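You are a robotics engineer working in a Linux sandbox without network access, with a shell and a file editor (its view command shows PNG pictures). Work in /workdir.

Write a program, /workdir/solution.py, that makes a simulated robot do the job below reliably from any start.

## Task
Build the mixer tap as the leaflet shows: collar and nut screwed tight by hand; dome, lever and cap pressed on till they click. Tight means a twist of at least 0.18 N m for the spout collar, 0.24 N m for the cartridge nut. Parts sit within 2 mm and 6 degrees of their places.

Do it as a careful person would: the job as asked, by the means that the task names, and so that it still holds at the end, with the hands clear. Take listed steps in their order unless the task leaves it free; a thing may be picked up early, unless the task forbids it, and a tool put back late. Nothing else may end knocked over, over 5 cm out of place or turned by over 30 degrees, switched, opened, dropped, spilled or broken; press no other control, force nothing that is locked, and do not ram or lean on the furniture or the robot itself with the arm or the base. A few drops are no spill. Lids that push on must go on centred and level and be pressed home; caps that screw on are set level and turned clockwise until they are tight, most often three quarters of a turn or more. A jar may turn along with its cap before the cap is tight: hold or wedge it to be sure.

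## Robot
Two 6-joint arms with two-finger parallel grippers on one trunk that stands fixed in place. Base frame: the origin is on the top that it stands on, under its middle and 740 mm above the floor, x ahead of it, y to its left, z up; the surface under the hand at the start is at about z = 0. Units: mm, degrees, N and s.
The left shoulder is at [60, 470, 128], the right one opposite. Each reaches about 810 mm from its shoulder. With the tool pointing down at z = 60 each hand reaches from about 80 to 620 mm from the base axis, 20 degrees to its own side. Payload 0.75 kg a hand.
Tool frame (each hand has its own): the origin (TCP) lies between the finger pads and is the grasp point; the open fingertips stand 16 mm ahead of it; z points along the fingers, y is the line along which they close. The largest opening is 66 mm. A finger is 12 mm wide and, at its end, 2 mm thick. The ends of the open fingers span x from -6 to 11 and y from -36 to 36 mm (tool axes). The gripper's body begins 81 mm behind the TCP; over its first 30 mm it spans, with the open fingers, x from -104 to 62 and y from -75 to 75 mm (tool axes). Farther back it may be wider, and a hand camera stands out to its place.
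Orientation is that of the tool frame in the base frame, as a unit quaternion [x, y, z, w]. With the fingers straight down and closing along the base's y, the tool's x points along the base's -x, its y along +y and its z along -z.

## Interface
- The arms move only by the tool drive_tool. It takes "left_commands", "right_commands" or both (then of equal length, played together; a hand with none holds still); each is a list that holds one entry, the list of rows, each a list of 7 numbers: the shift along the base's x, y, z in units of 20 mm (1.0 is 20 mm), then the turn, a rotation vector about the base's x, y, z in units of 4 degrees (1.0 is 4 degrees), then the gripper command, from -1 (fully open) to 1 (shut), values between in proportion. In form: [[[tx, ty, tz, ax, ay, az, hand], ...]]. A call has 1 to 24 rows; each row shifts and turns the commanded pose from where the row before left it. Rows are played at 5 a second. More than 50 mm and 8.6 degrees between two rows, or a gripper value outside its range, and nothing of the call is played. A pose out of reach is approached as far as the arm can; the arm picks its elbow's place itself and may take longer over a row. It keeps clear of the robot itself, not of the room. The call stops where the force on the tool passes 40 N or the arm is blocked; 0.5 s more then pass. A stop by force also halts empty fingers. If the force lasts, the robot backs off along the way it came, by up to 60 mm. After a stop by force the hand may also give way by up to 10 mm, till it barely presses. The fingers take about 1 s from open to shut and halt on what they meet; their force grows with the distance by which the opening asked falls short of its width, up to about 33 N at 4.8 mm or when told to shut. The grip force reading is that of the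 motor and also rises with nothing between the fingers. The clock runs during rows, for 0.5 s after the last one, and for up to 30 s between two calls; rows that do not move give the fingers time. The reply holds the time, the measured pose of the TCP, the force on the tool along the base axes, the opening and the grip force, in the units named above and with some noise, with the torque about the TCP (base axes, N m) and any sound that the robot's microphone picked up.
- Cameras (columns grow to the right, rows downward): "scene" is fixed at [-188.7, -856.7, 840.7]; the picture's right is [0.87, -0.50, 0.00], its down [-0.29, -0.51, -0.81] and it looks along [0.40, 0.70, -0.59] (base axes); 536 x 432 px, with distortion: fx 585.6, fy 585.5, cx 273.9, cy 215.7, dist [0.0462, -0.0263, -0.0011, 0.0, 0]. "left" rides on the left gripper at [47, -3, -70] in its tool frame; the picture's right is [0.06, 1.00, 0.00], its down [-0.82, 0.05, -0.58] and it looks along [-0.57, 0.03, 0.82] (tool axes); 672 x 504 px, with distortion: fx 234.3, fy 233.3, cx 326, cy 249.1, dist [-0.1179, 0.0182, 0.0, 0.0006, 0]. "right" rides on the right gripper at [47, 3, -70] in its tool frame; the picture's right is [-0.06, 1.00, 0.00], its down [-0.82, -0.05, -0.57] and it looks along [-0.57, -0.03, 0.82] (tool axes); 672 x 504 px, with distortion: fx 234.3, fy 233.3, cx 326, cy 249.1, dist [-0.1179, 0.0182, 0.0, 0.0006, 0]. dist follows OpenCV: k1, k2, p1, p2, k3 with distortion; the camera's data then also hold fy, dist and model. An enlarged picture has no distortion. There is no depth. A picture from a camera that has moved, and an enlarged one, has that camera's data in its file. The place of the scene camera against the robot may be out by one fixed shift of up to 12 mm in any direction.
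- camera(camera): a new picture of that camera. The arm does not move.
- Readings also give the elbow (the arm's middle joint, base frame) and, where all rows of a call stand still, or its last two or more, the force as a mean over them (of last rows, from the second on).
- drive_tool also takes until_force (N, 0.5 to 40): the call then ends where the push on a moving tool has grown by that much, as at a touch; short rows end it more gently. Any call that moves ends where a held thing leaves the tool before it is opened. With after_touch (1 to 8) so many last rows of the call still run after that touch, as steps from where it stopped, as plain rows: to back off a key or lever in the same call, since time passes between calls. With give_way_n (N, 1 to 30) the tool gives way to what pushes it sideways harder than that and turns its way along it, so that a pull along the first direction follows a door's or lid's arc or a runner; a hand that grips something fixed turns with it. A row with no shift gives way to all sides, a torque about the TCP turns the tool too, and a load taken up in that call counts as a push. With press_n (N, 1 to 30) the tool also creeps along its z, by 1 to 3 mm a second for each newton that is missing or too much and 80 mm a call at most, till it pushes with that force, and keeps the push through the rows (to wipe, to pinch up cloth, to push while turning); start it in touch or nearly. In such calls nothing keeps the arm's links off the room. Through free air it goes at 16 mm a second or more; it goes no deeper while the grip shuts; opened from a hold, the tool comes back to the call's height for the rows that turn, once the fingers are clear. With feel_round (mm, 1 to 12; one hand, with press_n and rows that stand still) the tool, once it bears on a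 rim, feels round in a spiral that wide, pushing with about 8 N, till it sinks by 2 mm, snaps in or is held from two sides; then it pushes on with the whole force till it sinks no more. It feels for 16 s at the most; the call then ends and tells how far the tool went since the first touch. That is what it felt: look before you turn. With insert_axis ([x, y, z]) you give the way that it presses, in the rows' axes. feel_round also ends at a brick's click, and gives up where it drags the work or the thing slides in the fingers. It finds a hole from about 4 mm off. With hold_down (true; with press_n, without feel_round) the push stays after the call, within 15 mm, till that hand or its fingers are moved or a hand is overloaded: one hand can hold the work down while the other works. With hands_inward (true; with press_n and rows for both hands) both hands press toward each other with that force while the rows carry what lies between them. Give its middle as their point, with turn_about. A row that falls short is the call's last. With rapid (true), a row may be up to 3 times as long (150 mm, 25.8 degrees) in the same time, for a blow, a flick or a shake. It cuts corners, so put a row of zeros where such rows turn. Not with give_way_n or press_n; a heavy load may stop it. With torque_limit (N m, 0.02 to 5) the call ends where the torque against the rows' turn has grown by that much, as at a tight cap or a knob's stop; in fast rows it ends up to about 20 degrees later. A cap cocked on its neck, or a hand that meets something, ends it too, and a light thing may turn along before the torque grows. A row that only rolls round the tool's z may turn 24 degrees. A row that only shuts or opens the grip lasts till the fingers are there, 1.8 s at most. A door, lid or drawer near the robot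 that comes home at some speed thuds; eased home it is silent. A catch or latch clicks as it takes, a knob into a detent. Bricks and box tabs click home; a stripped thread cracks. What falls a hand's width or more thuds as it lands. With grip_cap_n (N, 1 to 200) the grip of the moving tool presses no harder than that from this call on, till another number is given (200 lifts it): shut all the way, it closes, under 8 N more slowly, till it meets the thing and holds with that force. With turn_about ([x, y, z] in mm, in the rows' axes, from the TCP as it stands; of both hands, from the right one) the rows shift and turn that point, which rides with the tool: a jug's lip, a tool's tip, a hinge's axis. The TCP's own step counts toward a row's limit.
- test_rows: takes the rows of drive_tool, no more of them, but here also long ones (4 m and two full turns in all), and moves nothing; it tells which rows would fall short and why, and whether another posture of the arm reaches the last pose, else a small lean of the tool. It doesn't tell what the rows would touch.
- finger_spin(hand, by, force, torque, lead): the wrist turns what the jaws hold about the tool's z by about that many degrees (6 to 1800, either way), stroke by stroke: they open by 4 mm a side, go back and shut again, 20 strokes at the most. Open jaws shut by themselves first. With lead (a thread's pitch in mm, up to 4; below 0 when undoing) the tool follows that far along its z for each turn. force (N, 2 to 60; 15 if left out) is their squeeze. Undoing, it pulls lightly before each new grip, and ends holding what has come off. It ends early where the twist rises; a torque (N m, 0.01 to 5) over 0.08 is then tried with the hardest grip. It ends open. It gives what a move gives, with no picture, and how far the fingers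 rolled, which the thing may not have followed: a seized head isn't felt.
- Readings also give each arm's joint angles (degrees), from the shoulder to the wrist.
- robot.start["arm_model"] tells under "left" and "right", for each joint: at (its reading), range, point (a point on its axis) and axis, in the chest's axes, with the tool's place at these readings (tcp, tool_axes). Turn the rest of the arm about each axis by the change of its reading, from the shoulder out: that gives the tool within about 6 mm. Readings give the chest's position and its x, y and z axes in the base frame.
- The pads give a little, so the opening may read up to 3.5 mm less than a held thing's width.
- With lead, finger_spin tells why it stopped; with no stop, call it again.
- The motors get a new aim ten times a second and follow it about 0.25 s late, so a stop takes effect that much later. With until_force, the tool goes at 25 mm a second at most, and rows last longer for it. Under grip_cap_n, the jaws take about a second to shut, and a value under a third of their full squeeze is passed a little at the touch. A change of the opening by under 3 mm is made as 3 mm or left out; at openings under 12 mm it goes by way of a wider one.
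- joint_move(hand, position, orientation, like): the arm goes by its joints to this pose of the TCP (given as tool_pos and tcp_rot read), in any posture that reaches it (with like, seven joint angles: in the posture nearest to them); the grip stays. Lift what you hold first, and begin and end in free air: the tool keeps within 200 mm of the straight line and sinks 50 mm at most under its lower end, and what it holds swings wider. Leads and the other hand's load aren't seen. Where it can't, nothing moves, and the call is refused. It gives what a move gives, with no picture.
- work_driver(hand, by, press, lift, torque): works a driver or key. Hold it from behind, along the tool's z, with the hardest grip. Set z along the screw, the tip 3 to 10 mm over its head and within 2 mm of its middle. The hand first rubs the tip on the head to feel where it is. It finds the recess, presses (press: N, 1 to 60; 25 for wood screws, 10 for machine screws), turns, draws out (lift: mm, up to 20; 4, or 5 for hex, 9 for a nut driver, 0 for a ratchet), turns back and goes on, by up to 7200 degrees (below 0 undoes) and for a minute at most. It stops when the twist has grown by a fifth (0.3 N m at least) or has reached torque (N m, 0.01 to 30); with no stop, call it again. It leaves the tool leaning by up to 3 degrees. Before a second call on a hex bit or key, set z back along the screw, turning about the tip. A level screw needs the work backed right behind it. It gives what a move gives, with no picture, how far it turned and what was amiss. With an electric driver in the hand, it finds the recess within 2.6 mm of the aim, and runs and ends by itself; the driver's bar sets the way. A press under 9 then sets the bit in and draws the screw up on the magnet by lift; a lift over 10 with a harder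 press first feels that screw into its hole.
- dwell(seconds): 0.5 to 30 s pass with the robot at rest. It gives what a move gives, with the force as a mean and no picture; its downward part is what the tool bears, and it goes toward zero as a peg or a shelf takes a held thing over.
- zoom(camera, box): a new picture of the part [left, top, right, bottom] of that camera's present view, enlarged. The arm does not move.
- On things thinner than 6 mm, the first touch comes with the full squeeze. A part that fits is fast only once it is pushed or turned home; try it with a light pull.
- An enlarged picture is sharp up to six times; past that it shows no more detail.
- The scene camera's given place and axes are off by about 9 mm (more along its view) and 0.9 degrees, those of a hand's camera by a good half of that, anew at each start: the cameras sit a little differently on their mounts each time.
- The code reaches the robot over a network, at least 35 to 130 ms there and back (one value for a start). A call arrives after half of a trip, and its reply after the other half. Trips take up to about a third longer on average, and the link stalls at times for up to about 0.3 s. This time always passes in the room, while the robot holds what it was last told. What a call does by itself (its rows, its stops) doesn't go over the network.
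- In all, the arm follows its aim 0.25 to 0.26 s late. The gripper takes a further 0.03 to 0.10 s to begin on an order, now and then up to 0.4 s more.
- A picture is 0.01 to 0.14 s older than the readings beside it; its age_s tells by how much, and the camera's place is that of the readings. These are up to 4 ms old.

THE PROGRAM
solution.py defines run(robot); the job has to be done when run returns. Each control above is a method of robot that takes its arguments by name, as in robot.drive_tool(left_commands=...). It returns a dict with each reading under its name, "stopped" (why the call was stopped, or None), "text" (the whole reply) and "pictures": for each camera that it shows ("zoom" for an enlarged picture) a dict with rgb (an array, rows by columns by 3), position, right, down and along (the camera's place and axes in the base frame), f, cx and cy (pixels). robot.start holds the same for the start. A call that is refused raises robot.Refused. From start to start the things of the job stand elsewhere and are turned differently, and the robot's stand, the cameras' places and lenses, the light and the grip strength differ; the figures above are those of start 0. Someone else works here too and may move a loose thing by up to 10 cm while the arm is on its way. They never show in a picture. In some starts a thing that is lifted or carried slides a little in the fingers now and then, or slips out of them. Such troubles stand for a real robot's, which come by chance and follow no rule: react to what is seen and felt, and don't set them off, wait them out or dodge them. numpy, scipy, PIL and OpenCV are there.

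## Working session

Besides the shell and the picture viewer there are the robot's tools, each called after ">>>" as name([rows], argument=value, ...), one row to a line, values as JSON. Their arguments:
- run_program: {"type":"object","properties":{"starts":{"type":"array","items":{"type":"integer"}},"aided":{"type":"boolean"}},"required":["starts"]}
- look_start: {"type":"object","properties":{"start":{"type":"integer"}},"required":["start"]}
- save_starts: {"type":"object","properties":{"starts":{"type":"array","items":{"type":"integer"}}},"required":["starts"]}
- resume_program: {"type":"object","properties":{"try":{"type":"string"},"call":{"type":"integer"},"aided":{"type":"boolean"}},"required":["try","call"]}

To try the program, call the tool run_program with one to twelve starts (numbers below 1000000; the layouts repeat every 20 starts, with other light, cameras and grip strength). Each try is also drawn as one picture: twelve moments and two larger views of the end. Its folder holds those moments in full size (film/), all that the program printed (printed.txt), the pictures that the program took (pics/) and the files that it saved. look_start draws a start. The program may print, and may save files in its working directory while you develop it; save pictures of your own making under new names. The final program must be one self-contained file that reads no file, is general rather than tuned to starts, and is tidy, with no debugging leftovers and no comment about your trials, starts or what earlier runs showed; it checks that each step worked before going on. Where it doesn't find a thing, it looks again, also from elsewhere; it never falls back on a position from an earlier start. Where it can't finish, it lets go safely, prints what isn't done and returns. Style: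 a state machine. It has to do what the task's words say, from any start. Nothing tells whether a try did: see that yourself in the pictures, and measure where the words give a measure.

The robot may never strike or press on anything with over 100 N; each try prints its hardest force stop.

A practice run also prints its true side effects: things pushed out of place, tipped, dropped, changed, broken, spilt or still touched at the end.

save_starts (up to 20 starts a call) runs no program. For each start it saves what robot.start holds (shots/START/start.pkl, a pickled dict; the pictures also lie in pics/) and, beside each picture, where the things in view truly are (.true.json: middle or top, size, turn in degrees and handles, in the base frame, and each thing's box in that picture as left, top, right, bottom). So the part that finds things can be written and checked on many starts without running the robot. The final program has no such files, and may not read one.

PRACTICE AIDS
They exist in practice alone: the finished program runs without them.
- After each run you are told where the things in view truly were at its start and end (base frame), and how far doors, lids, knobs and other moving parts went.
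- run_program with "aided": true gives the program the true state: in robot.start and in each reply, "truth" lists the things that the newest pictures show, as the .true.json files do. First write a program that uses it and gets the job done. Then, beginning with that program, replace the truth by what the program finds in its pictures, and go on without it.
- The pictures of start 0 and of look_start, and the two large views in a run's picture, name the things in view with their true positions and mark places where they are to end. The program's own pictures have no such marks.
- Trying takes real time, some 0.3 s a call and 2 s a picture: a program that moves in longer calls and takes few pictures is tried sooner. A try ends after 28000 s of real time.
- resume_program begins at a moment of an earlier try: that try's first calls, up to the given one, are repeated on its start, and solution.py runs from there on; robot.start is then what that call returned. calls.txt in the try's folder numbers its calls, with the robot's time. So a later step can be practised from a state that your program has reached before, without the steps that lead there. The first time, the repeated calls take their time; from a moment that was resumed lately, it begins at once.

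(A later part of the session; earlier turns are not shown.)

View /workdir/v/m.png

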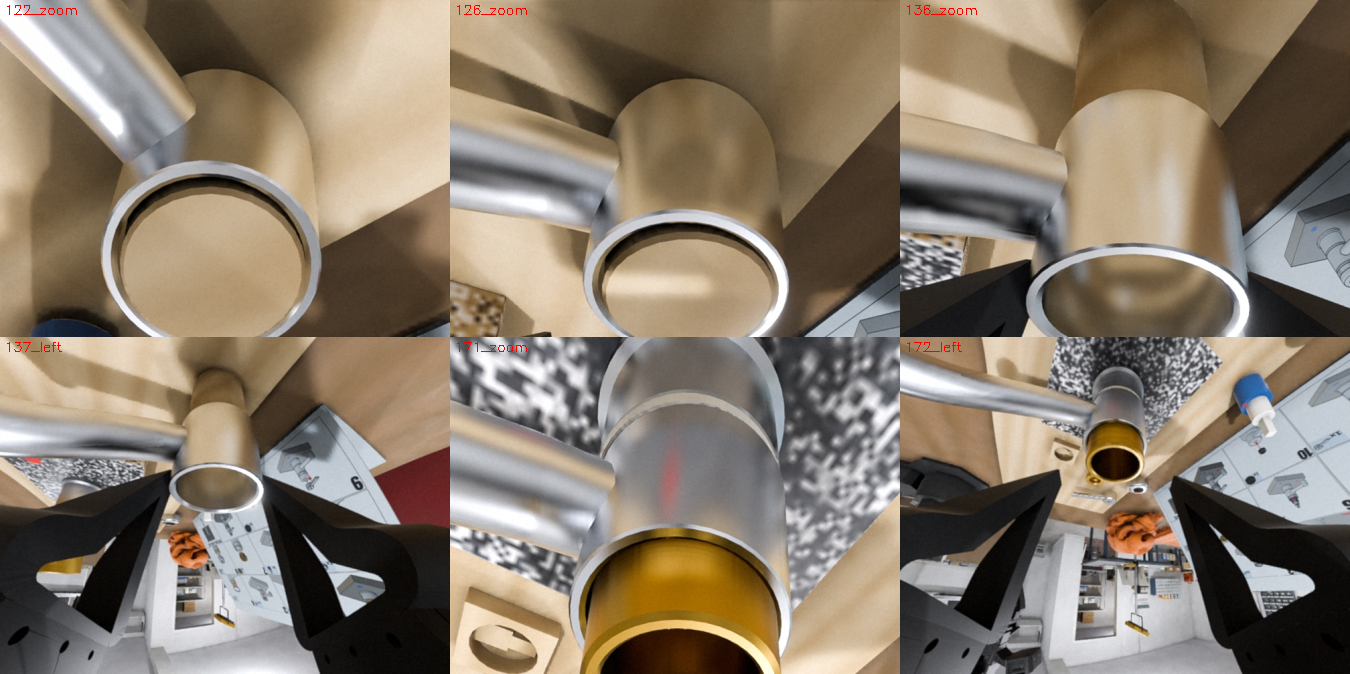

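```bash
cd /workdir && ls && wc -l src/*.py && cat build.sh && cat src/a_base.py src/e_arm.py
```

```text
__pycache__
build.sh
cal.py
cal2.py
cal3.py
cal4.py
cal_005_start1.pkl
cal_006_start0.pkl
cal_006_start3.pkl
cal_008_start1.pkl
cal_008_start5.pkl
data.py
dry.py
dv.py
dyn.py
dyn2.py
dyn3.py
dyn4.py
dyn5.py
dyn6.py
exp
geo.py
kin.py
lagdump.py
lagsets.pkl
lib0.py
lib1.py
map0.pkl
meas.py
mont.py
mounts.pkl
off.py
pics
runs
shots
slab1.pkl
solution.py
src
src_old1
src_old2
start0
t1.py
t10.py
t11.py
t12.py
t13.py
t14.py
t15.py
t16.py
t17.py
t18.py
t19.py
t2.py
t20.py
t21.py
t22.py
t23.py
t24.py
t25.py
t26.py
t27.py
t28.py
t29.py
t3.py
t30.py
t31.py
t32.py
t4.py
t5.py
t6.py
t7.py
t8.py
t9.py
v
   211 src/a_base.py
   174 src/b_slab.py
    63 src/c_chain.py
   105 src/d_room.py
   349 src/e_arm.py
    96 src/f_survey.py
   180 src/g_shape.py
    72 src/h_parts.py
   229 src/i_search.py
   181 src/j_handle.py
   153 src/l_screw.py
   293 src/m_job.py
    72 src/z_dev.py
  2178 total
#!/bin/sh
# build.sh [experiment.py]: with an argument builds a development version
cd /workdir
if [ -n "$1" ]; then cat src/[a-y]_*.py src/z_dev.py "$@" > solution.py; else cat src/[a-y]_*.py > solution.py; fi
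python -m py_compile solution.py
"""Builds the mixer tap with two soft arms, by sight.

All places are in the tap's frame: the origin is on the table under the column's axis, z is up,
the red and blue dots lie toward -x and the red one toward +y. Units are mm and degrees.
"""
from itertools import islice

import cv2
import numpy as np
from numpy.lib.stride_tricks import sliding_window_view
from scipy.ndimage import gaussian_filter1d, maximum_filter1d
from scipy.stats import theilslopes

X, Y, Z = np.eye(3)


class Setback(Exception):
    """A step did not work out; the state machine decides how to go on."""


class Stopped(Setback):
    """A move was cut short by a force or a torque."""


# ---------------------------------------------------------------- poses

def unit(v):
    v = np.asarray(v, float)
    return v / (np.linalg.norm(v, axis=-1, keepdims=True) + 1e-12)


def size(v):
    return float(np.linalg.norm(v))


def wrap(angle):
    return (angle + 180.0) % 360.0 - 180.0


def heading(v):
    return float(np.degrees(np.arctan2(v[1], v[0])))


def along(angle):
    return np.array([np.cos(np.radians(angle)), np.sin(np.radians(angle)), 0.0])


def between(a, b):
    return float(np.degrees(np.arccos(np.clip(unit(a) @ unit(b), -1, 1))))


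def tilt(T):
    return between(T[:3, 2], Z)


def rot(vector):
    return cv2.Rodrigues(np.radians(np.asarray(vector, float)))[0]


def rotvec(R):
    skew = np.array([R[2, 1] - R[1, 2], R[0, 2] - R[2, 0], R[1, 0] - R[0, 1]]) / 2
    if np.trace(R) < -0.99:
        return np.degrees(cv2.Rodrigues(np.ascontiguousarray(R))[0].ravel())
    return unit(skew) * np.degrees(np.arctan2(size(skew), (np.trace(R) - 1) / 2))


def squared_up(M):
    u, _, vt = np.linalg.svd(M)
    return u @ vt


def quaternion_matrix(quaternion):
    v, w = np.array(quaternion[:3], float), quaternion[3]
    return rot(unit(v) * 2 * np.degrees(np.arctan2(size(v), w)))


def pose(place=(0, 0, 0), R=np.eye(3)):
    T = np.eye(4)
    T[:3, :3], T[:3, 3] = R, place
    return T


def inverse(T):
    return pose(-T[:3, :3].T @ T[:3, 3], T[:3, :3].T)


def carry(T, points):
    return np.asarray(points, float) @ T[:3, :3].T + T[:3, 3]


def gap(goal, now):
    """The shift and the turn that take one pose to another."""
    return np.r_[goal[:3, 3] - now[:3, 3], rotvec(goal[:3, :3] @ now[:3, :3].T)]


def moved(T, step):
    return pose(T[:3, 3] + step[:3], rot(step[3:]) @ T[:3, :3])


def shifted(T, shift):
    return pose(T[:3, 3] + shift, T[:3, :3])


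def raised(T, height):
    return shifted(T, height * Z)


def turned(T, vector, about):
    R = rot(vector)
    return pose(about + R @ (T[:3, 3] - about), R @ T[:3, :3])


def hand_axes(yaw, lean):
    """Tool axes with level jaws, the fingers leaning from straight down toward the heading yaw."""
    return rot(yaw * Z) @ rot(-lean * Y) @ np.diag([-1.0, 1.0, -1.0])


def solve(A, b, prior):
    """Least squares, with each unknown drawn toward zero by its prior weight."""
    return np.linalg.solve(A.T @ A + np.diag(np.square(prior) * np.ones(A.shape[1])), A.T @ b)


def linearised(function, x):
    """A function's values at x, and their slopes."""
    now = function(x)
    return now, np.stack([(function(x + 1e-3 * e) - now) * 1e3 for e in np.eye(len(x))], 1)


def descend(misses, prior, softness):
    """Finds the unknowns that make the misses small; misses beyond the softness count for less."""
    x = np.zeros(len(prior))
    for soft in softness:
        now, slopes = linearised(misses, x)
        weight = 1 / np.sqrt(1 + (now / soft) ** 2)
        x = solve(slopes * weight[:, None], (slopes @ x - now) * weight, prior)
    return x


# ---------------------------------------------------------------- pictures

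class View:
    """One picture, with its camera's lens and best known pose."""

    def __init__(self, picture, T):
        self.rgb = np.ascontiguousarray(picture["rgb"])
        self.grey = cv2.cvtColor(self.rgb, cv2.COLOR_RGB2GRAY).astype(np.float32)
        self.tones = np.log(self.rgb.astype(np.float32) + 30)
        self.f = np.array([picture["f"], picture.get("fy", picture["f"])])
        self.c = np.array([picture["cx"], picture["cy"]]) - 0.5
        self.dist = np.array(picture.get("dist", np.zeros(5)), float)
        self.T = T
        self.free = np.ones(self.grey.shape, np.uint8)
        self.arm, self.q, self.screens = None, None, []

    @property
    def eye(self):
        return self.T[:3, 3]

    def _bend(self, x, y):
        k1, k2, p1, p2, k3 = self.dist
        r2 = x * x + y * y
        return (1 + r2 * (k1 + r2 * (k2 + r2 * k3)),
                2 * p1 * x * y + p2 * (r2 + 2 * x * x), p1 * (r2 + 2 * y * y) + 2 * p2 * x * y)

    def pixels(self, points, T=None):
        T = self.T if T is None else T
        P = (np.asarray(points, float) - T[:3, 3]) @ T[:3, :3]
        depth = np.maximum(P[..., 2], 0.2 * np.hypot(P[..., 0], P[..., 1]) + 1e-6)
        x, y = P[..., 0] / depth, P[..., 1] / depth
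        gain, dx, dy = self._bend(x, y)
        return np.stack([x * gain + dx, y * gain + dy], -1) * self.f + self.c

    def rays(self, pixels):
        seen = (np.asarray(pixels, float) - self.c) / self.f
        x, y = seen[..., 0], seen[..., 1]
        for _ in range(25):
            gain, dx, dy = self._bend(x, y)
            x, y = (seen[..., 0] - dx) / gain, (seen[..., 1] - dy) / gain
        return unit(np.stack([x, y, np.ones_like(x)], -1) @ self.T[:3, :3].T)

    def on_level(self, pixels, height):
        rays = self.rays(pixels)
        return self.eye + rays * ((height - self.eye[2]) / rays[..., 2])[..., None]

    def read(self, image, pixels, how=cv2.INTER_LINEAR):
        uv = np.asarray(pixels, np.float32)
        grid = uv if uv.ndim == 3 else uv.reshape(1, -1, 2)
        out = cv2.remap(image, np.ascontiguousarray(grid), None, how)
        return out.reshape(uv.shape[:-1] + image.shape[2:])

    def shows(self, pixels):
        """Whether these pixels lie in the picture and clear of the fingers."""
        return self.read(self.free, pixels, cv2.INTER_NEAREST) > 0


def level_grid(x0, x1, y0, y1, height, step):
    x, y = np.meshgrid(np.arange(x0, x1 + 1e-6, step), np.arange(y0, y1 + 1e-6, step), indexing="ij")
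    return np.stack([x, y, np.full_like(x, height)], -1)


def blur(image, sigma):
    return cv2.GaussianBlur(np.asarray(image, np.float32), (0, 0), sigma)


def summit(score):
    """Where a score map peaks, to a fraction of a cell; None if that is on its border."""
    i, j = np.unravel_index(score.argmax(), score.shape)
    if not (0 < i < score.shape[0] - 1 and 0 < j < score.shape[1] - 1):
        return None
    row, column = score[i - 1:i + 2, j], score[i, j - 1:j + 2]
    return np.array([i, j]) + [(s[0] - s[2]) / (2 * (s[0] - 2 * s[1] + s[2]) - 1e-9) for s in (row, column)]


# ---------------------------------------------------------------- one arm

ROW_UNITS = np.array([20.0, 20.0, 20.0, 4.0, 4.0, 4.0])
STIFFNESS = np.array([1.07, 4.5, 5.4, 1.0, 1.8, 0.2])       # N m a degree
DROOP = np.array([0.0, 0.217, 0.25, 1.0, 1.54, 0.0])        # degrees for each N m of the arm's own weight
FRICTION = np.array([0.18, 0.62, 0.30, 0.08, 0.20, 0.17])   # degrees that a moving joint trails by
SAG = np.array([0.0, -0.1, 0.17, 0.0, 0.0, 0.0])            # degrees beyond what the arm's weight explains
PAD = np.array([3.3, 0.0, 12.0])                            # the middle of the grip, in the tool's frame
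WORK_PLACE = np.array([370.0, -30.0, 0.0])                  # in the base frame: where to look first


class Rig:
    """The robot with its newest readings, and the things round it."""

    def __init__(self, robot):
        self.robot, self.start, self.reading = robot, robot.start, robot.start
        self.parts = leaflet_parts()
        self.slab = Slab()
        self.snaps = 0
        self.solids = {"table": [box([-900, -900, -100], [900, 900, 0])]}
        self.arms = [Arm(self, "left"), Arm(self, "right")]

    def call(self, name, **arguments):
        try:
            reply = getattr(self.robot, name)(**arguments)
        except self.robot.Refused as refusal:
            raise Setback(f"{name} was refused: {refusal}")
        if "left_tool_pos" in reply:
            self.reading = reply
        self.snaps += "snap" in reply["text"]
        return reply

    def note(self, part, T):
        """Records where a part is, or with None that this isn't known."""
        part.T = T
        self.solids[part.name] = [] if T is None else part.solids()

    def tap_solids(self):
        names = ["slab", "column"] + [part.name for part in self.parts if part.mounted]
        return [solid for name in names for solid in self.solids[name]]

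    def tap_moved(self, change):
        """Keeps the frame on the tap: change takes the old coordinates to the new ones."""
        fixed = {"slab", "column"} | {part.name for part in self.parts if part.mounted}
        for arm in self.arms:
            arm.base = change @ arm.base
        for name in set(self.solids) - fixed:
            self.solids[name] = [solid.placed(change) for solid in self.solids[name]]
        for part in self.parts:
            if part.T is not None and not part.mounted:
                part.T = change @ part.T

    def obstacles(self, skip=()):
        return [solid for name, solids in self.solids.items() if name not in skip for solid in solids]


def eased(count):
    """Shares of a way, one a row, that start and end gently."""
    return (1 - np.cos(np.linspace(0, np.pi, max(2, int(np.ceil(1.4 * count)) + 1) + 1)[1:])) / 2


class Arm:
    """Moves a hand to true poses: it knows the errors of its readings, and how its joints give."""

    def __init__(self, rig, hand):
        self.rig, self.hand, self.chain = rig, hand, Chain(rig.start, hand)
        self.given_mount = inverse(self.chain.tool(self.q)) @ camera_pose(rig.start["pictures"][hand])
        self.mount, self.offsets, self.base = self.given_mount, np.zeros(6), pose(-WORK_PLACE)
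        self.sightings, self.white = [], 0.0
        self.aim = None
        self.way = np.zeros(6)
        self.jaws = OPEN
        self.cargo = np.zeros((0, 3))
        self.held = None

    # what the arm knows of itself

    def reads(self, name):
        return np.array(self.rig.reading[f"{self.hand}_{name}"], float)

    @property
    def other(self):
        return next(arm for arm in self.rig.arms if arm is not self)

    @property
    def q(self):
        q = self.reads("joint angles")[JOINTS]
        T, slopes = self.chain.slopes(q)
        return q + solve(slopes[:3], self.reads("tool_pos") - T[:3, 3], 3.0)

    @property
    def tool(self):
        return self.tool_at(self.q)

    @property
    def shoulder(self):
        return carry(self.base, self.chain.points[1])

    def tool_at(self, q):
        return self.base @ self.chain.tool(q + self.offsets)

    def slopes(self, q, point=np.zeros(3)):
        slopes = self.chain.slopes(q + self.offsets, point)[1]
        return np.vstack([self.base[:3, :3] @ slopes[:3], self.base[:3, :3] @ slopes[3:]])

    def posture(self, T, near=None):
        """The joint angles for a true pose; None unless the arm reaches it with ease."""
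        T = inverse(self.base) @ T
        if not 220 < self.chain.stretch(T) < REACH - 2:
            return None
        if near is None:
            near = np.array([-heading(T[:3, 3] - 200 * T[:3, 2] - self.chain.points[1]), 15, 80, 0, 60, 0])
        q = self.chain.joints(T, near + self.offsets)
        if q is None:
            return None
        q = wrap(q + [0, 0, 0, 180, -2 * q[4], 180] if q[4] < 0 else q) - self.offsets
        inside = (q > self.chain.limits[:, 0] + 6).all() and (q < self.chain.limits[:, 1] - 6).all()
        at_ease = q[4] > 18 and abs(q[3]) < 115 and self.chain.stretch(self.chain.tool(q)) < REACH + 5
        return q if inside and at_ease else None

    def calibrate(self):
        """Fits the joints' offsets, the arm's stand and the camera's mount to the slab's sightings."""
        def parts(x):
            return x[:6], moved(pose(-WORK_PLACE), x[6:12]), moved(self.given_mount, x[12:])

        def misses(x):
            offsets, base, mount = parts(x)
            errors = [base @ self.chain.tool(q + offsets) @ mount @ inverse(seen) for q, seen in self.sightings]
            return np.ravel([np.r_[carry(E, SLAB_TOP * Z) - SLAB_TOP * Z, 4 * rotvec(E[:3, :3])] for E in errors]) / 0.2

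        spread = np.array([2, 2, 2, 3, 3, 3, 200, 200, 5, 0.5, 0.5, 30, 8, 8, 8, 0.5, 0.5, 0.5])
        x = descend(misses, 1 / spread, (np.inf, np.inf, 10, 4, 4))
        self.offsets, self.base, self.mount = parts(x)
        return np.median(np.abs(misses(x))) * 0.2

    def solids(self):
        """The room that this arm takes up."""
        T, points, _ = self.chain.frames(self.q + self.offsets)
        points = carry(self.base, points)
        hand = HAND_BODY + [box([-28, -60, -81], [32, 60, -30]), box([-15, -48, -30], [22, 48, 18])]
        return ([solid.placed(self.base @ T) for solid in hand]
                + [rod(45, points[a], points[b]) for a, b in ((0, 1), (1, 2), (2, 4))])

    def outline(self, q, opening=None):
        """Points on the hand, on what it carries and on the forearm."""
        T, points, _ = self.chain.frames(q + self.offsets)
        forearm = points[2] + np.outer(np.linspace(0, 1, 6), points[4] - points[2])
        hand = np.vstack([hand_points(self.jaws if opening is None else opening), self.cargo])
        return carry(self.base, np.vstack([carry(T, hand)] + [forearm + 30 * d for d in (X, -X, Y, -Y, -Z)]))

    # moving

    def take_command(self):
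        """Sets the commanded pose to a known one, in free air."""
        place, turn = self.reads("tool_pos") + 12 * Z, self.reads("tcp_rot")
        self.rig.call("joint_move", hand=self.hand, position=place.tolist(), orientation=turn.tolist(),
                      like=self.reads("joint angles").tolist())
        self.aim = pose(place, quaternion_matrix(turn))

    def give(self, q, point, force):
        """How far each joint yields when a point of the tool exerts a force."""
        return np.degrees(self.slopes(q, point)[:3]).T @ force / 1000 / STIFFNESS

    def command(self, q):
        """The joint angles to ask for, so that the joints come to rest at q."""
        return q - self.chain.weight(q) * DROOP + SAG + FRICTION * self.way

    def play(self, steps, **options):
        """Plays changes of the commanded pose, one a row."""
        grip = 1 - 2 * self.jaws / OPEN
        rows = [[*(step / ROW_UNITS).tolist(), grip] for step in steps]
        for step in steps:
            self.aim = moved(self.aim, step)
        for first in range(0, len(rows), 24):
            reply = self.rig.call("drive_tool", **{self.hand + "_commands": [rows[first:first + 24]]}, **options)
            if reply["stopped"]:
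                self.aim = pose(self.reads("tool_pos"), quaternion_matrix(self.reads("tcp_rot")))
                raise Stopped(f"the {self.hand} arm stopped: {reply['stopped']}")

    def send(self, commands, rest=0, wait=0, **options):
        """Plays commanded joint angles, one a row, with still rows before and after."""
        steps, aim = [np.zeros(6)] * wait, self.aim
        for command in commands:
            step = gap(self.chain.tool(command), aim)
            pieces = int(max(size(step[:3]) / 48, size(step[3:]) / 8.4)) + 1
            steps, aim = steps + [step / pieces] * pieces, moved(aim, step)
        self.play(steps + [np.zeros(6)] * rest, **options)

    def nudge(self, shift, rows=2, rest=1, **options):
        """Shifts the commanded pose without turning it, which the arm follows most closely."""
        step = np.r_[self.base[:3, :3].T @ shift, 0, 0, 0] / rows
        self.play([step] * rows + [np.zeros(6)] * rest, **options)

    def follow(self, postures, rest=2, pushes=None, point=PAD, **options):
        """Goes through these joint angles, one a row, making up for sag and friction.

        pushes holds, for each row, the force with which a point of the tool is to press down.
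        """
        before, commands = self.q, []
        for q, push in zip(postures, np.zeros(len(postures)) if pushes is None else pushes):
            give = self.give(q, point, -push * Z)
            self.way = np.where(np.abs(give) > 0.02, np.sign(give), self.way)
            self.way, before = np.where(np.abs(q - before) > 0.004, np.sign(q - before), self.way), q
            commands.append(self.command(q) + give)
        self.send(commands, rest, **options)

    def postures(self, poses):
        """The joint angles for each of a run of poses that begins where the tool is."""
        found = [self.q]
        for T in poses:
            found.append(self.posture(T, found[-1]))
            if found[-1] is None:
                raise Setback(f"the {self.hand} arm can't reach along its way")
        return found[1:]

    def glide(self, goal, step=8.0, **how):
        """Goes straight to a pose, by about step mm a row."""
        start = self.tool
        way = gap(goal, start)
        shares = eased(max(size(way[:3]), 4 * size(way[3:])) / step)
        self.follow(self.postures(moved(start, share * way) for share in shares), **how)

    def _lifted(self, q, height):
        """A posture this much higher, drawn in toward the shoulder as far as needed."""
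        T = raised(self.tool_at(q), height)
        inward = unit((self.shoulder - T[:3, 3]) * [1, 1, 0])
        postures = (self.posture(shifted(T, back * inward), q) for back in range(0, int(height) + 1, 15))
        return next((found for found in postures if found is not None), None)

    def _leg(self, a, b, step):
        """The joint angles between two postures: along a straight way if the arm can keep to one."""
        way = gap(self.tool_at(b), self.tool_at(a))
        shares = eased(max(size(way[:3]), 5 * size(way[3:]), 4 * np.abs(b - a).max()) / step)
        plain = [a + share * (b - a) for share in shares]
        straight = [self.posture(moved(self.tool_at(a), share * way), q) for share, q in zip(shares, plain)]
        return straight if all(p is not None and np.abs(p - q).max() < 25 for p, q in zip(straight, plain)) else plain

    def route(self, goal, margin=14.0):
        """The legs of a way to a posture that keeps clear of everything; None if there is none."""
        solids, ends = self.rig.obstacles() + self.other.solids(), (self.q, goal)
        tight = np.array([[solid.distance(points).min() - 2.5 for solid in solids] for points in map(self.outline, ends)])
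        places = np.array([self.tool_at(q)[:3, 3] for q in ends])

        def is_clear(a, b):
            for q in self._leg(a, b, 16):
                away = np.linalg.norm((self.tool_at(q)[:3, 3] - places)[:, :2], axis=1, keepdims=True)
                points, needs = self.outline(q), np.minimum((tight + away / 6).min(0), margin)
                if any(solid.distance(points).min() < need for solid, need in zip(solids, needs)):
                    return False
            return True

        for level in (-np.inf, places[:, 2].max(), 130, 180, 230, 280, 330):
            corners = [self._lifted(q, level - z) if level > z + 5 else q for q, z in zip(ends, places[:, 2])]
            if all(corner is not None for corner in corners):
                corners = [ends[0], *corners, goal]
                legs = [(a, b) for a, b in zip(corners, corners[1:]) if a is not b]
                if all(is_clear(a, b) for a, b in legs):
                    return legs
        return None

    def travel(self, goal, step=34.0, rest=2):
        legs = None if goal is None else self.route(goal) or self.route(goal, 6.0)
        if legs is None:
            raise Setback(f"the {self.hand} arm finds no free way")
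        self.follow([q for a, b in legs for q in self._leg(a, b, step)], rest)

    def come_down(self, goal, point, within, drop=12.0, tries=5):
        """Brings a point of the tool down onto its place in shrinking steps, so that no joint turns back.

        It may miss by within along the arm, and by twice that to the side, where the arm gives easily.
        """
        place = carry(goal, point)
        q = self.posture(goal, self.q)
        if q is None:
            raise Setback(f"the {self.hand} arm can't reach its place")
        slopes = self.slopes(q, point)
        side = unit(slopes[:3, 0])
        side *= np.sign(np.linalg.solve(slopes, np.r_[-Z, 0, 0, 0])[0] + 1e-9)
        self.glide(shifted(goal, (drop + 5) * Z - 4 * side), 6, rest=0)
        self.glide(shifted(goal, (drop - 2) * Z - 2.5 * side), 6, rest=1)
        for attempt in range(tries):
            miss = place - carry(self.tool, point)
            if attempt:
                self.nudge(miss + (drop + 12) * Z - 8 * side, rest=0)
                self.nudge(-14 * Z + 5.5 * side, rows=3)
                miss = place - carry(self.tool, point)
            for _ in range(7):
                if miss[2] > -0.8:
                    break
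                share = 0.6 if miss[2] < -4 else 0.9
                self.nudge(miss - (1 - share) * (miss[2] * Z + max(0, miss @ side) * side))
                miss = place - carry(self.tool, point)
                say('        miss', miss, 'side', round(miss @ side, 2))
            if size((miss - miss @ side * side / 2)[:2]) < within and abs(miss[2]) < 2:
                return True
        return False

    def sink(self, point, height):
        """Lowers a point of the tool to a height, or till it bears on something."""
        load, lead = self.reads("contact_force")[2], 0.0
        while lead < (4 if self.reads("contact_force")[2] > load + 3 else 14):
            before = carry(self.tool, point)[2]
            if before < height + 0.8:
                break
            step = np.clip(before - height, 2.5, 4.5)
            self.nudge(-step * Z)
            lead = max(0, lead + step - before + carry(self.tool, point)[2])
            say('        sink', carry(self.tool, point), round(lead, 1), self.reads('contact_force'))

    def hold(self, part, T):
        """Records where a part is in the hand."""
        self.held = inverse(self.tool) @ T
        self.cargo = carry(self.held, part.shape.skin)

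    def let_go(self, opening):
        self.held, self.cargo = None, np.zeros((0, 3))
        self.set_jaws(opening)

    def set_jaws(self, opening, rest=2):
        self.jaws = opening
        self.send([], rest)

    # seeing

    def _view(self, picture):
        q = self.chain.joints(camera_pose(picture) @ inverse(self.given_mount), self.q)
        view = View(picture, self.tool_at(q) @ self.mount)
        view.q, view.arm, view.screens = q, self, self.other.solids()
        view.free = clear_of_fingers(view, self.tool_at(q), float(self.reads("opening")), 1.0)
        return view

    def picture(self):
        return self._view(self.rig.call("camera", camera=self.hand)["pictures"][self.hand])

    def close_up(self, points):
        """An enlarged picture of these points."""
        lens = View(self.rig.start["pictures"][self.hand], self.tool @ self.mount)
        pixels, full = lens.pixels(points), np.array(lens.grey.shape[::-1])
        extent = full * np.clip(((pixels.max(0) - pixels.min(0)) / full).max(), 1 / 6, 1)
        corner = np.clip((pixels.max(0) + pixels.min(0) - extent) / 2, 0, full - extent)
        frame = np.r_[corner, corner + extent].astype(int).tolist()
        return self._view(self.rig.call("zoom", camera=self.hand, box=frame)["pictures"]["zoom"])

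    def facing(self, target, distance, yaw, lean, roll=0.0, aside=12.0):
        """The tool's pose that has a target in clear view, just past the fingertips."""
        R = hand_axes(yaw, lean) @ rot(roll * Z)
        return pose(target - R @ (self.mount[:3, 3] + distance * rot(-aside * Y) @ Z), R)
```

```bash
cd /workdir && cat src/m_job.py src/l_screw.py
```

```text
# ---------------------------------------------------------------- the state machine

MOST_SETBACKS = 10      # for one part


class Job:
    """Each state does one step, checks it, and gives the next state; a setback leads to recover."""

    def __init__(self, robot):
        self.rig = Rig(robot)
        self.part, self.arm = self.rig.parts[0], self.rig.arms[0]
        self.setbacks = 0
        self.searches = 0
        self.entries = 0
        self.snaps = 0
        self.ruled_out = []

    def run(self, state):
        while state is not None:
            say_state(self, state)
            try:
                state = state()
            except Setback as setback:
                print(f"{self.part.name}, {state.__name__}: {setback}")
                say('SETBACK', self.part.name, state.__name__, setback)
                self.setbacks += 1
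                if state == self.give_up:
                    state = None
                else:
                    state = self.recover if self.setbacks < MOST_SETBACKS else self.give_up
        missing = [part.name for part in self.rig.parts if not part.done]
        print("Not done: " + ", ".join(missing) if missing else "The tap is built.")

    def nearest_arm(self, place):
        return min(self.rig.arms, key=lambda arm: size(arm.shoulder - place))

    def check_hold(self):
        """Makes sure that the part is still in the hand, and sees where; gives its pose."""
        arm, part = self.arm, self.part
        if not holds(arm, part):
            raise Setback("it has slipped out of the fingers")
        fit = find_near(arm, part, arm.tool @ arm.held, self.rig.tap_solids())
        if fit.score < GOOD_FIT - 0.1:
            raise Setback("it can't be made out between the fingers")
        arm.hold(part, fit.T)
        say_part(self, fit.T)
        return fit.T

    # finding

    def survey(self):
        survey(self.rig)
        return self.scan

    def scan(self):
        """Looks over the whole table, each time from other viewpoints."""
        views = overview(self.rig, (0, 20, -20)[self.searches % 3])
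        find_parts(self.rig, views, self.part if self.searches > 1 else None, self.ruled_out)
        self.searches += 1
        self.ruled_out = []
        return self.choose

    def choose(self):
        part = next((part for part in self.rig.parts if not part.done), None)
        if part is None:
            return self.finish
        if part is not self.part:
            self.part, self.setbacks, self.searches, self.entries = part, 0, 1, 0
        if part.T is None:
            raise Setback("it was not found")
        return self.examine

    def examine(self):
        """Looks closely at the part where it is believed to lie."""
        rig, part = self.rig, self.part
        target = carry(part.T, part.shape.core)
        arm = self.arm = self.nearest_arm(target)
        park(arm.other)
        arm.jaws = OPEN
        arm.travel(viewpoint(arm, target, 170, yaw=(0, 30, -30)[self.setbacks % 3]), rest=4)
        views = close_views(arm, part, part.T, 14)
        fit = fit_anew(part, views, part.T, rig.tap_solids())
        say('   examined', round(fit.score, 2), fit.count, gap(fit.T, part.T))
        collar = next(other for other in rig.parts if other.shape is COLLAR)
        if part.shape is RING and collar.T is not None:
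            step = pose((RING.high - COLLAR.high) * Z)
            alike = refit(collar, views, fit.T @ step, rig.tap_solids())
            say('   as collar', round(alike.score, 2))
            if alike.score > max(fit.score, GOOD_FIT):
                rig.note(part, collar.T @ inverse(step))
                rig.note(collar, alike.T)
                raise Setback("this one is the collar")
        if fit.score < GOOD_FIT:
            self.ruled_out = part.solids()[:1]
            rig.note(part, None)
            raise Setback("it is not where it was seen")
        rig.note(part, keyed(fit.T, views[0]) if part.shape is CARTRIDGE else fit.T)
        say_part(self, part.T)
        return self.grasp

    # fetching

    def grasp(self):
        """Takes the part, if possible so that it can go straight on the tap."""
        rig, part = self.rig, self.part
        plan = plan_grasp(rig, part, part.T) or plan_shift(rig, part)
        if plan is None:
            raise Setback("no hand can take it as it lies")
        arm, tool = plan
        self.arm, above = arm, approach_height(part, part.T, tool)
        say('   plan', arm.hand, 'yaw', round(hand_yaw(tool)), 'lean', round(between(tool[:3, 2], -Z)), 'pad', carry(inverse(part.T) @ tool, PAD))
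        park(arm.other)
        arm.jaws = part.opening
        arm.travel(arm.posture(raised(tool, above)), rest=3)
        fit = find_near(arm, part, part.T, rig.tap_solids())
        if fit.score < GOOD_FIT - 0.05 or between(fit.T[:3, 2], part.T[:3, 2]) > 10:
            raise Setback("it no longer lies as it did")
        tool = shifted(tool, carry(fit.T, part.grip * Z) - carry(part.T, part.grip * Z))
        rig.note(part, fit.T)
        arm.come_down(tool, PAD, 1.2, drop=above - 5, tries=2)
        say('   at part', gap(tool, arm.tool), arm.reads('contact_force'))
        arm.set_jaws(0)
        if not holds(arm, part):
            raise Setback("the fingers did not close on it")
        arm.hold(part, part.T)
        on_holder = tilt(part.T) < 7 and (part.has_bar or part.T[2, 3] > BOARD_TOP + 6)
        rig.solids[part.name] = []
        if on_holder:
            holder = drum(part.shape.radius, 0, part.T[2, 3] + part.shape.high)
            rig.solids[part.name + "'s holder"] = [holder.placed(pose(part.T[:3, 3] * [1, 1, 0]))]
        arm.glide(raised(arm.tool, part.lift), 5, rest=3)
        self.check_hold()
        return self.bring

    def bring(self):
        """Brings the part over the tap."""
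        arm, part = self.arm, self.part
        cost, turn = setting_turn(arm, part, arm.held)
        say('   setting', round(cost, 1), round(turn))
        if cost == np.inf:
            return self.lay_down
        arm.travel(arm.posture(part.at(part.clear + 14, turn) @ inverse(arm.held)), step=22, rest=3)
        follow_tap(self.rig, arm.picture())
        T = self.check_hold()
        return self.insert if tilt(T) < 6 else self.bring

    def lay_down(self):
        """Lays the part on a free place of the board, turned so that it can be taken better."""
        rig, arm, part = self.rig, self.arm, self.part
        places = list(islice(reached_places(arm, part, arm.held, resting_places(rig, arm, part, part.T)), 12))
        if not places:
            raise Setback("there is no place to lay it down")
        place = next((place for place in places if plan_grasp(rig, part, place) is not None), places[0])
        say('   place', place[:3, 3], place[:3, 2], place[:3, 0])
        arm.travel(arm.posture(raised(place, 22) @ inverse(arm.held)), step=22, rest=2)
        self.check_hold()
        arm.glide(raised(place, 5) @ inverse(arm.held), 3)
        arm.sink(arm.held[:3, 3], place[2, 3] - 0.5)
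        rig.note(part, arm.tool @ arm.held)
        arm.let_go(part.opening)
        withdraw(arm)
        return self.examine

    # mounting

    def insert(self):
        """Lowers the part onto the tap. It is aimed a little short, since the hand gives outward when it bears."""
        rig, arm, part = self.rig, self.arm, self.part
        turn, point = setting_turn(arm, part, arm.held)[1], arm.held[:3, 3]
        aim = -(0.6, 1.1, 0.1)[self.entries % 3] * along(bearing(arm, np.zeros(3)))
        self.entries, self.snaps = self.entries + 1, rig.snaps
        if not arm.come_down(shifted(part.at(part.entry + 2.5, turn), aim) @ inverse(arm.held), point, 0.7):
            raise Setback("the hand does not settle over the tap")
        say('   hover', (arm.tool @ arm.held)[:3, 3], arm.reads('contact_force'))
        arm.sink(point, max(part.entry - 6, part.rest - 1.5))
        T = self.check_hold()
        if T[2, 3] > max(part.entry - 3.5, part.rest + 1.5) or tilt(T) > 8:
            raise Setback("it has caught at the rim")
        lowest = part.seat if part.shape is CARTRIDGE and abs(wrap(turn - part.turn)) < 1 else part.rest
        if T[2, 3] > lowest + 14:
            arm.glide(part.at(lowest + 6, turn) @ inverse(arm.held), 3)
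        arm.sink(arm.held[:3, 3], lowest - 1.5)
        T = arm.tool @ arm.held
        say('   down', T[:3, 3], round(tilt(T), 1), arm.reads('contact_force'))
        if T[2, 3] > part.rest + 2.5 or not holds(arm, part):
            raise Setback("it does not go down")
        part.mounted = True
        rig.note(part, part.at(max(T[2, 3], part.seat), heading(T[:3, 0])))
        arm.let_go(part.opening)
        return self.fasten

    def fasten(self):
        if self.part.twist is not None:
            return self.screw
        if self.part.tip_gap is not None:
            return self.press
        return self.key if self.part.shape is CARTRIDGE and self.part.T[2, 3] > self.part.seat + 2 else self.inspect

    def winder(self):
        """The nearer hand, opened round the part."""
        arm = self.nearest_arm(np.zeros(3))
        if arm is not self.arm:
            withdraw(self.arm)
        self.arm = arm
        winder = Winder(arm, self.part)
        winder.reach()
        return winder

    def screw(self):
        self.winder().screw()
        self.arm.set_jaws(self.part.opening)
        return self.inspect

    def key(self):
        self.winder().key()
        self.arm.set_jaws(self.part.opening)
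        return self.inspect

    def press(self):
        if self.rig.snaps == self.snaps:
            withdraw(self.arm)
            if self.arm is not self.nearest_arm(np.zeros(3)):
                park(self.arm)
                self.arm = self.arm.other
            press_home(self.arm, self.part)
        if self.rig.snaps == self.snaps:
            raise Setback("it has not clicked")
        return self.inspect

    def inspect(self):
        """Backs away and sees whether the part sits in its place."""
        rig, arm, part = self.rig, self.arm, self.part
        rig.note(part, part.at(part.seat))
        withdraw(arm)
        if arm.jaws < OPEN:
            arm.set_jaws(OPEN)
        follow_tap(rig, arm.picture())
        screens = [solid for solid in rig.tap_solids() if solid not in rig.solids[part.name]]
        fit = refit(part, close_views(arm, part, part.T, 10), part.T, screens)
        say('   inspected', part.name, round(fit.score, 2), fit.count, gap(fit.T, part.T))
        say_part(self, fit.T)
        part.done = True
        return self.choose

    # ending, and going on after a setback

    def lift_off(self):
        """Raises the part in the hand clear of the tap, if it is over it."""
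        T = self.arm.tool @ self.arm.held
        if size(T[:2, 3]) < 15 and T[2, 3] < self.part.clear + 8:
            self.arm.glide(raised(self.arm.tool, self.part.clear + 14 - T[2, 3]), 4)

    def recover(self):
        """Gets the hand free, and goes back to the step that has to be done again."""
        rig, arm, part = self.rig, self.arm, self.part
        if "board" not in rig.solids:
            return self.survey
        if arm.held is not None and holds(arm, part):
            self.lift_off()
            self.check_hold()
            return self.bring
        if arm.held is not None:
            rig.note(part, None)
        arm.let_go(max(arm.jaws, part.opening))
        withdraw(arm)
        if part.mounted:
            return self.fasten
        return self.scan if part.T is None else self.examine

    def give_up(self):
        """Puts down what is in the hand, on a free place or else where it is, and takes the hands away."""
        arm = self.arm
        if arm.held is not None and holds(arm, self.part):
            try:
                self.lift_off()
                self.lay_down()
            except Setback:
                arm.sink(PAD, 0)
        arm.let_go(OPEN)
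        withdraw(arm)
        return self.finish() if "board" in self.rig.solids else None

    def finish(self):
        for arm in sorted(self.rig.arms, key=is_parked):
            park(arm)
        return None


def run(robot):
    job = Job(robot)
    job.run(job.survey)


# ---------------------------------------------------------------- turning and pressing parts on the tap

STROKE_LEAN = 22.0
PITCH = 1.5
FINGERTIP = np.array([8.0, 0.0, 17.0])


def holds(arm, part):
    """Whether the shut jaws stand as wide as this part."""
    return arm.jaws == 0 and abs(arm.reads("opening") - part.width + 1.2) < 3.5


def withdraw(arm):
    """Draws the hand back along its fingers, or upward, till it is clear of everything."""
    start, solids, points = arm.tool, arm.rig.obstacles(), np.vstack([hand_points(arm.jaws), hand_points(0)])
    for way in (unit(Z - start[:3, 2]), -start[:3, 2], Z):
        poses = [shifted(start, back * way) for back in range(10, 121, 10)]
        rooms = [clearance(carry(T, points), solids) for T in poses]
        count = next((k + 1 for k, room in enumerate(rooms) if room > 16), len(rooms))
        if all(arm.posture(T) is not None for T in poses[:count]):
            arm.glide(poses[count - 1], 10, rest=3)
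            return
    arm.nudge(-40 * start[:3, 2], rows=5, rest=3)


class Winder:
    """Turns a part that sits on the tap about the tap's axis, stroke by stroke."""

    def __init__(self, arm, part):
        self.arm, self.part, self.height = arm, part, part.T[2, 3]
        self.ahead = bearing(arm, np.zeros(3))
        self.half = next((half for half in range(58, 10, -4)
                          if all(arm.posture(raised(self.hold(side * half), 5)) is not None for side in (-1, 1))), 10)
        self.bias = np.zeros(3)

    def hold(self, swing):
        """The tool's pose on the part, swung aside from the line from the shoulder."""
        return grasp_pose(self.part.at(self.height), self.part.grip, self.ahead + swing, STROKE_LEAN)

    @property
    def swing(self):
        return wrap(hand_yaw(self.arm.tool) - self.ahead)

    def reach(self):
        """Brings the open hand down round the part."""
        arm, tool = self.arm, self.hold(0)
        if size(carry(arm.tool, PAD) - carry(tool, PAD)) < 8:
            arm.set_jaws(self.part.opening)
            arm.glide(self.hold(self.swing), 10, rest=0)
            return
        park(arm.other)
        arm.jaws = self.part.opening
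        arm.travel(arm.posture(raised(tool, approach_height(self.part, self.part.T, tool) + 5)), rest=3)
        follow_tap(arm.rig, arm.picture())
        arm.glide(tool, 6, rest=0)

    def regrip(self, swing):
        """Opens, swings round and closes squarely, since a grip off the middle drags the tap along."""
        arm, start = self.arm, self.swing
        arm.jaws = self.part.opening
        swings = start + (swing - start) * eased(abs(swing - start) / 9.2)
        arm.follow(arm.postures(shifted(self.hold(angle), self.bias) for angle in swings), rest=1, wait=1)
        self.bias += 0.7 * (carry(self.hold(swing), PAD) - carry(arm.tool, PAD))
        follow_tap(arm.rig, arm.picture())
        for _ in range(3):
            miss = carry(self.hold(swing), PAD) - carry(arm.tool, PAD)
            say('   regrip', round(swing), miss, 'bias', self.bias, 'home', arm.rig.solids['board'][0].T[:2, 3])
            if size(miss[:2]) < 1.5 and abs(miss[2]) < 2.0:
                break
            arm.nudge(miss)
        arm.set_jaws(0)
        say('   closed', carry(arm.tool, PAD), arm.reads('contact_force'), arm.reads('opening'))
        if not holds(arm, self.part):
            raise Setback(f"the {self.part.name} is not between the fingers")

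    def turn(self, angle, push=0.0, **options):
        """Turns the hand as it stands; tells whether it got all the way."""
        arm, start = self.arm, self.arm.tool
        postures = arm.postures(turned(start, share * angle * Z, np.zeros(3)) for share in eased(abs(angle) / 9.2))
        try:
            arm.follow(postures, 0, [push] * len(postures), **options)
        except Stopped:
            return False
        finally:
            self.part.T = pose(R=rot(wrap(hand_yaw(arm.tool) - hand_yaw(start)) * Z)) @ self.part.T
            say('   turned', round(wrap(hand_yaw(arm.tool) - hand_yaw(start)), 1), carry(arm.tool, PAD), 'F', arm.reads('contact_force'), 'M', arm.reads('wrist_torque'))
        return True

    def is_tight(self):
        """Turns on by small steps while bearing down on the tap, and feels whether the twist builds up."""
        if self.swing < 40 - self.half:
            self.regrip(20.0)
        arm, start, twists, enough = self.arm, self.arm.tool, [], self.part.twist + 0.15
        for step in range(1, 18):
            arm.follow(arm.postures([turned(start, -2 * step * Z, np.zeros(3))]), 1, [min(8, 2 * step)])
            twists.append(float(arm.reads("wrist_torque")[2]))
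            say('   tighten', step, round(wrap(hand_yaw(arm.tool) - hand_yaw(start)), 1), 'F', arm.reads('contact_force'), 'M', arm.reads('wrist_torque'), 'J6', round(lag(arm)[5], 2))
            if step > 1 and min(twists[-2:]) > enough or step > 6 and max(twists[-3:]) < 0.16:
                break
        arm.follow([arm.q], rest=1)
        return min(twists[-2:]) > enough - 0.03

    def screw(self):
        """Runs the part down its thread till it is tight."""
        part = self.part
        for _ in range(int(2 * 360 * (part.rest - part.seat) / PITCH / (2 * self.half))):
            self.regrip(self.half)
            tight = not self.turn(-2 * self.half, torque_limit=0.28) and self.is_tight()
            self.height = part.T[2, 3] = max(part.seat, self.height - (self.half - self.swing) / 360 * PITCH)
            if tight:
                return
        raise Setback(f"the {part.name} does not get tight")

    def key(self):
        """Turns the cartridge to its angle, and there to and fro till its pins drop into their holes."""
        arm, part = self.arm, self.part
        for _ in range(4):
            amiss = wrap(part.turn - heading(part.T[:3, 0]))
            stroke = np.clip(amiss, -2 * self.half, 2 * self.half)
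            self.regrip(-stroke / 2)
            top = carry(arm.tool, PAD)[2]
            self.turn(stroke, torque_limit=0.28)
            if stroke == amiss:
                break
        for angle in (0, 6, -12, 18, -24, 30, -36):
            self.turn(angle, 6.0, torque_limit=0.2)
            if top - carry(arm.tool, PAD)[2] > 0.6 * (part.rest - part.seat):
                arm.follow([arm.q], rest=1)
                part.T = part.at(part.seat)
                return
        raise Setback("the cartridge's pins do not find their holes")


def press_home(arm, part):
    """Presses on a part's top with the fingertips, harder and harder, till it clicks."""
    rig, R = arm.rig, hand_axes(bearing(arm, np.zeros(3)), 25)
    touching = pose((part.rest + part.shape.high) * Z - R @ FINGERTIP, R)
    arm.jaws = part.tip_gap
    arm.travel(arm.posture(raised(touching, 20)), rest=0)
    arm.come_down(raised(touching, 1.5), FINGERTIP, 1.0)
    q, snaps, forces = arm.posture(raised(touching, -1), arm.q), rig.snaps, [0, 10, 16, 22, 27, 32, 37, 42]
    try:
        for force, harder in zip(forces, forces[1:]):
            arm.follow([q] * 3, 1, np.linspace(force, harder, 4)[1:], FINGERTIP)
            say('   thumb', harder, carry(arm.tool, FINGERTIP), 'F', arm.reads('contact_force'), arm.reads('opening'))
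            if rig.snaps > snaps:
                break
        arm.follow([q] * 3, 0, np.linspace(harder, 0, 4)[1:], FINGERTIP)
    except Stopped:
        pass
    arm.glide(raised(touching, 25), 6, rest=0)
```

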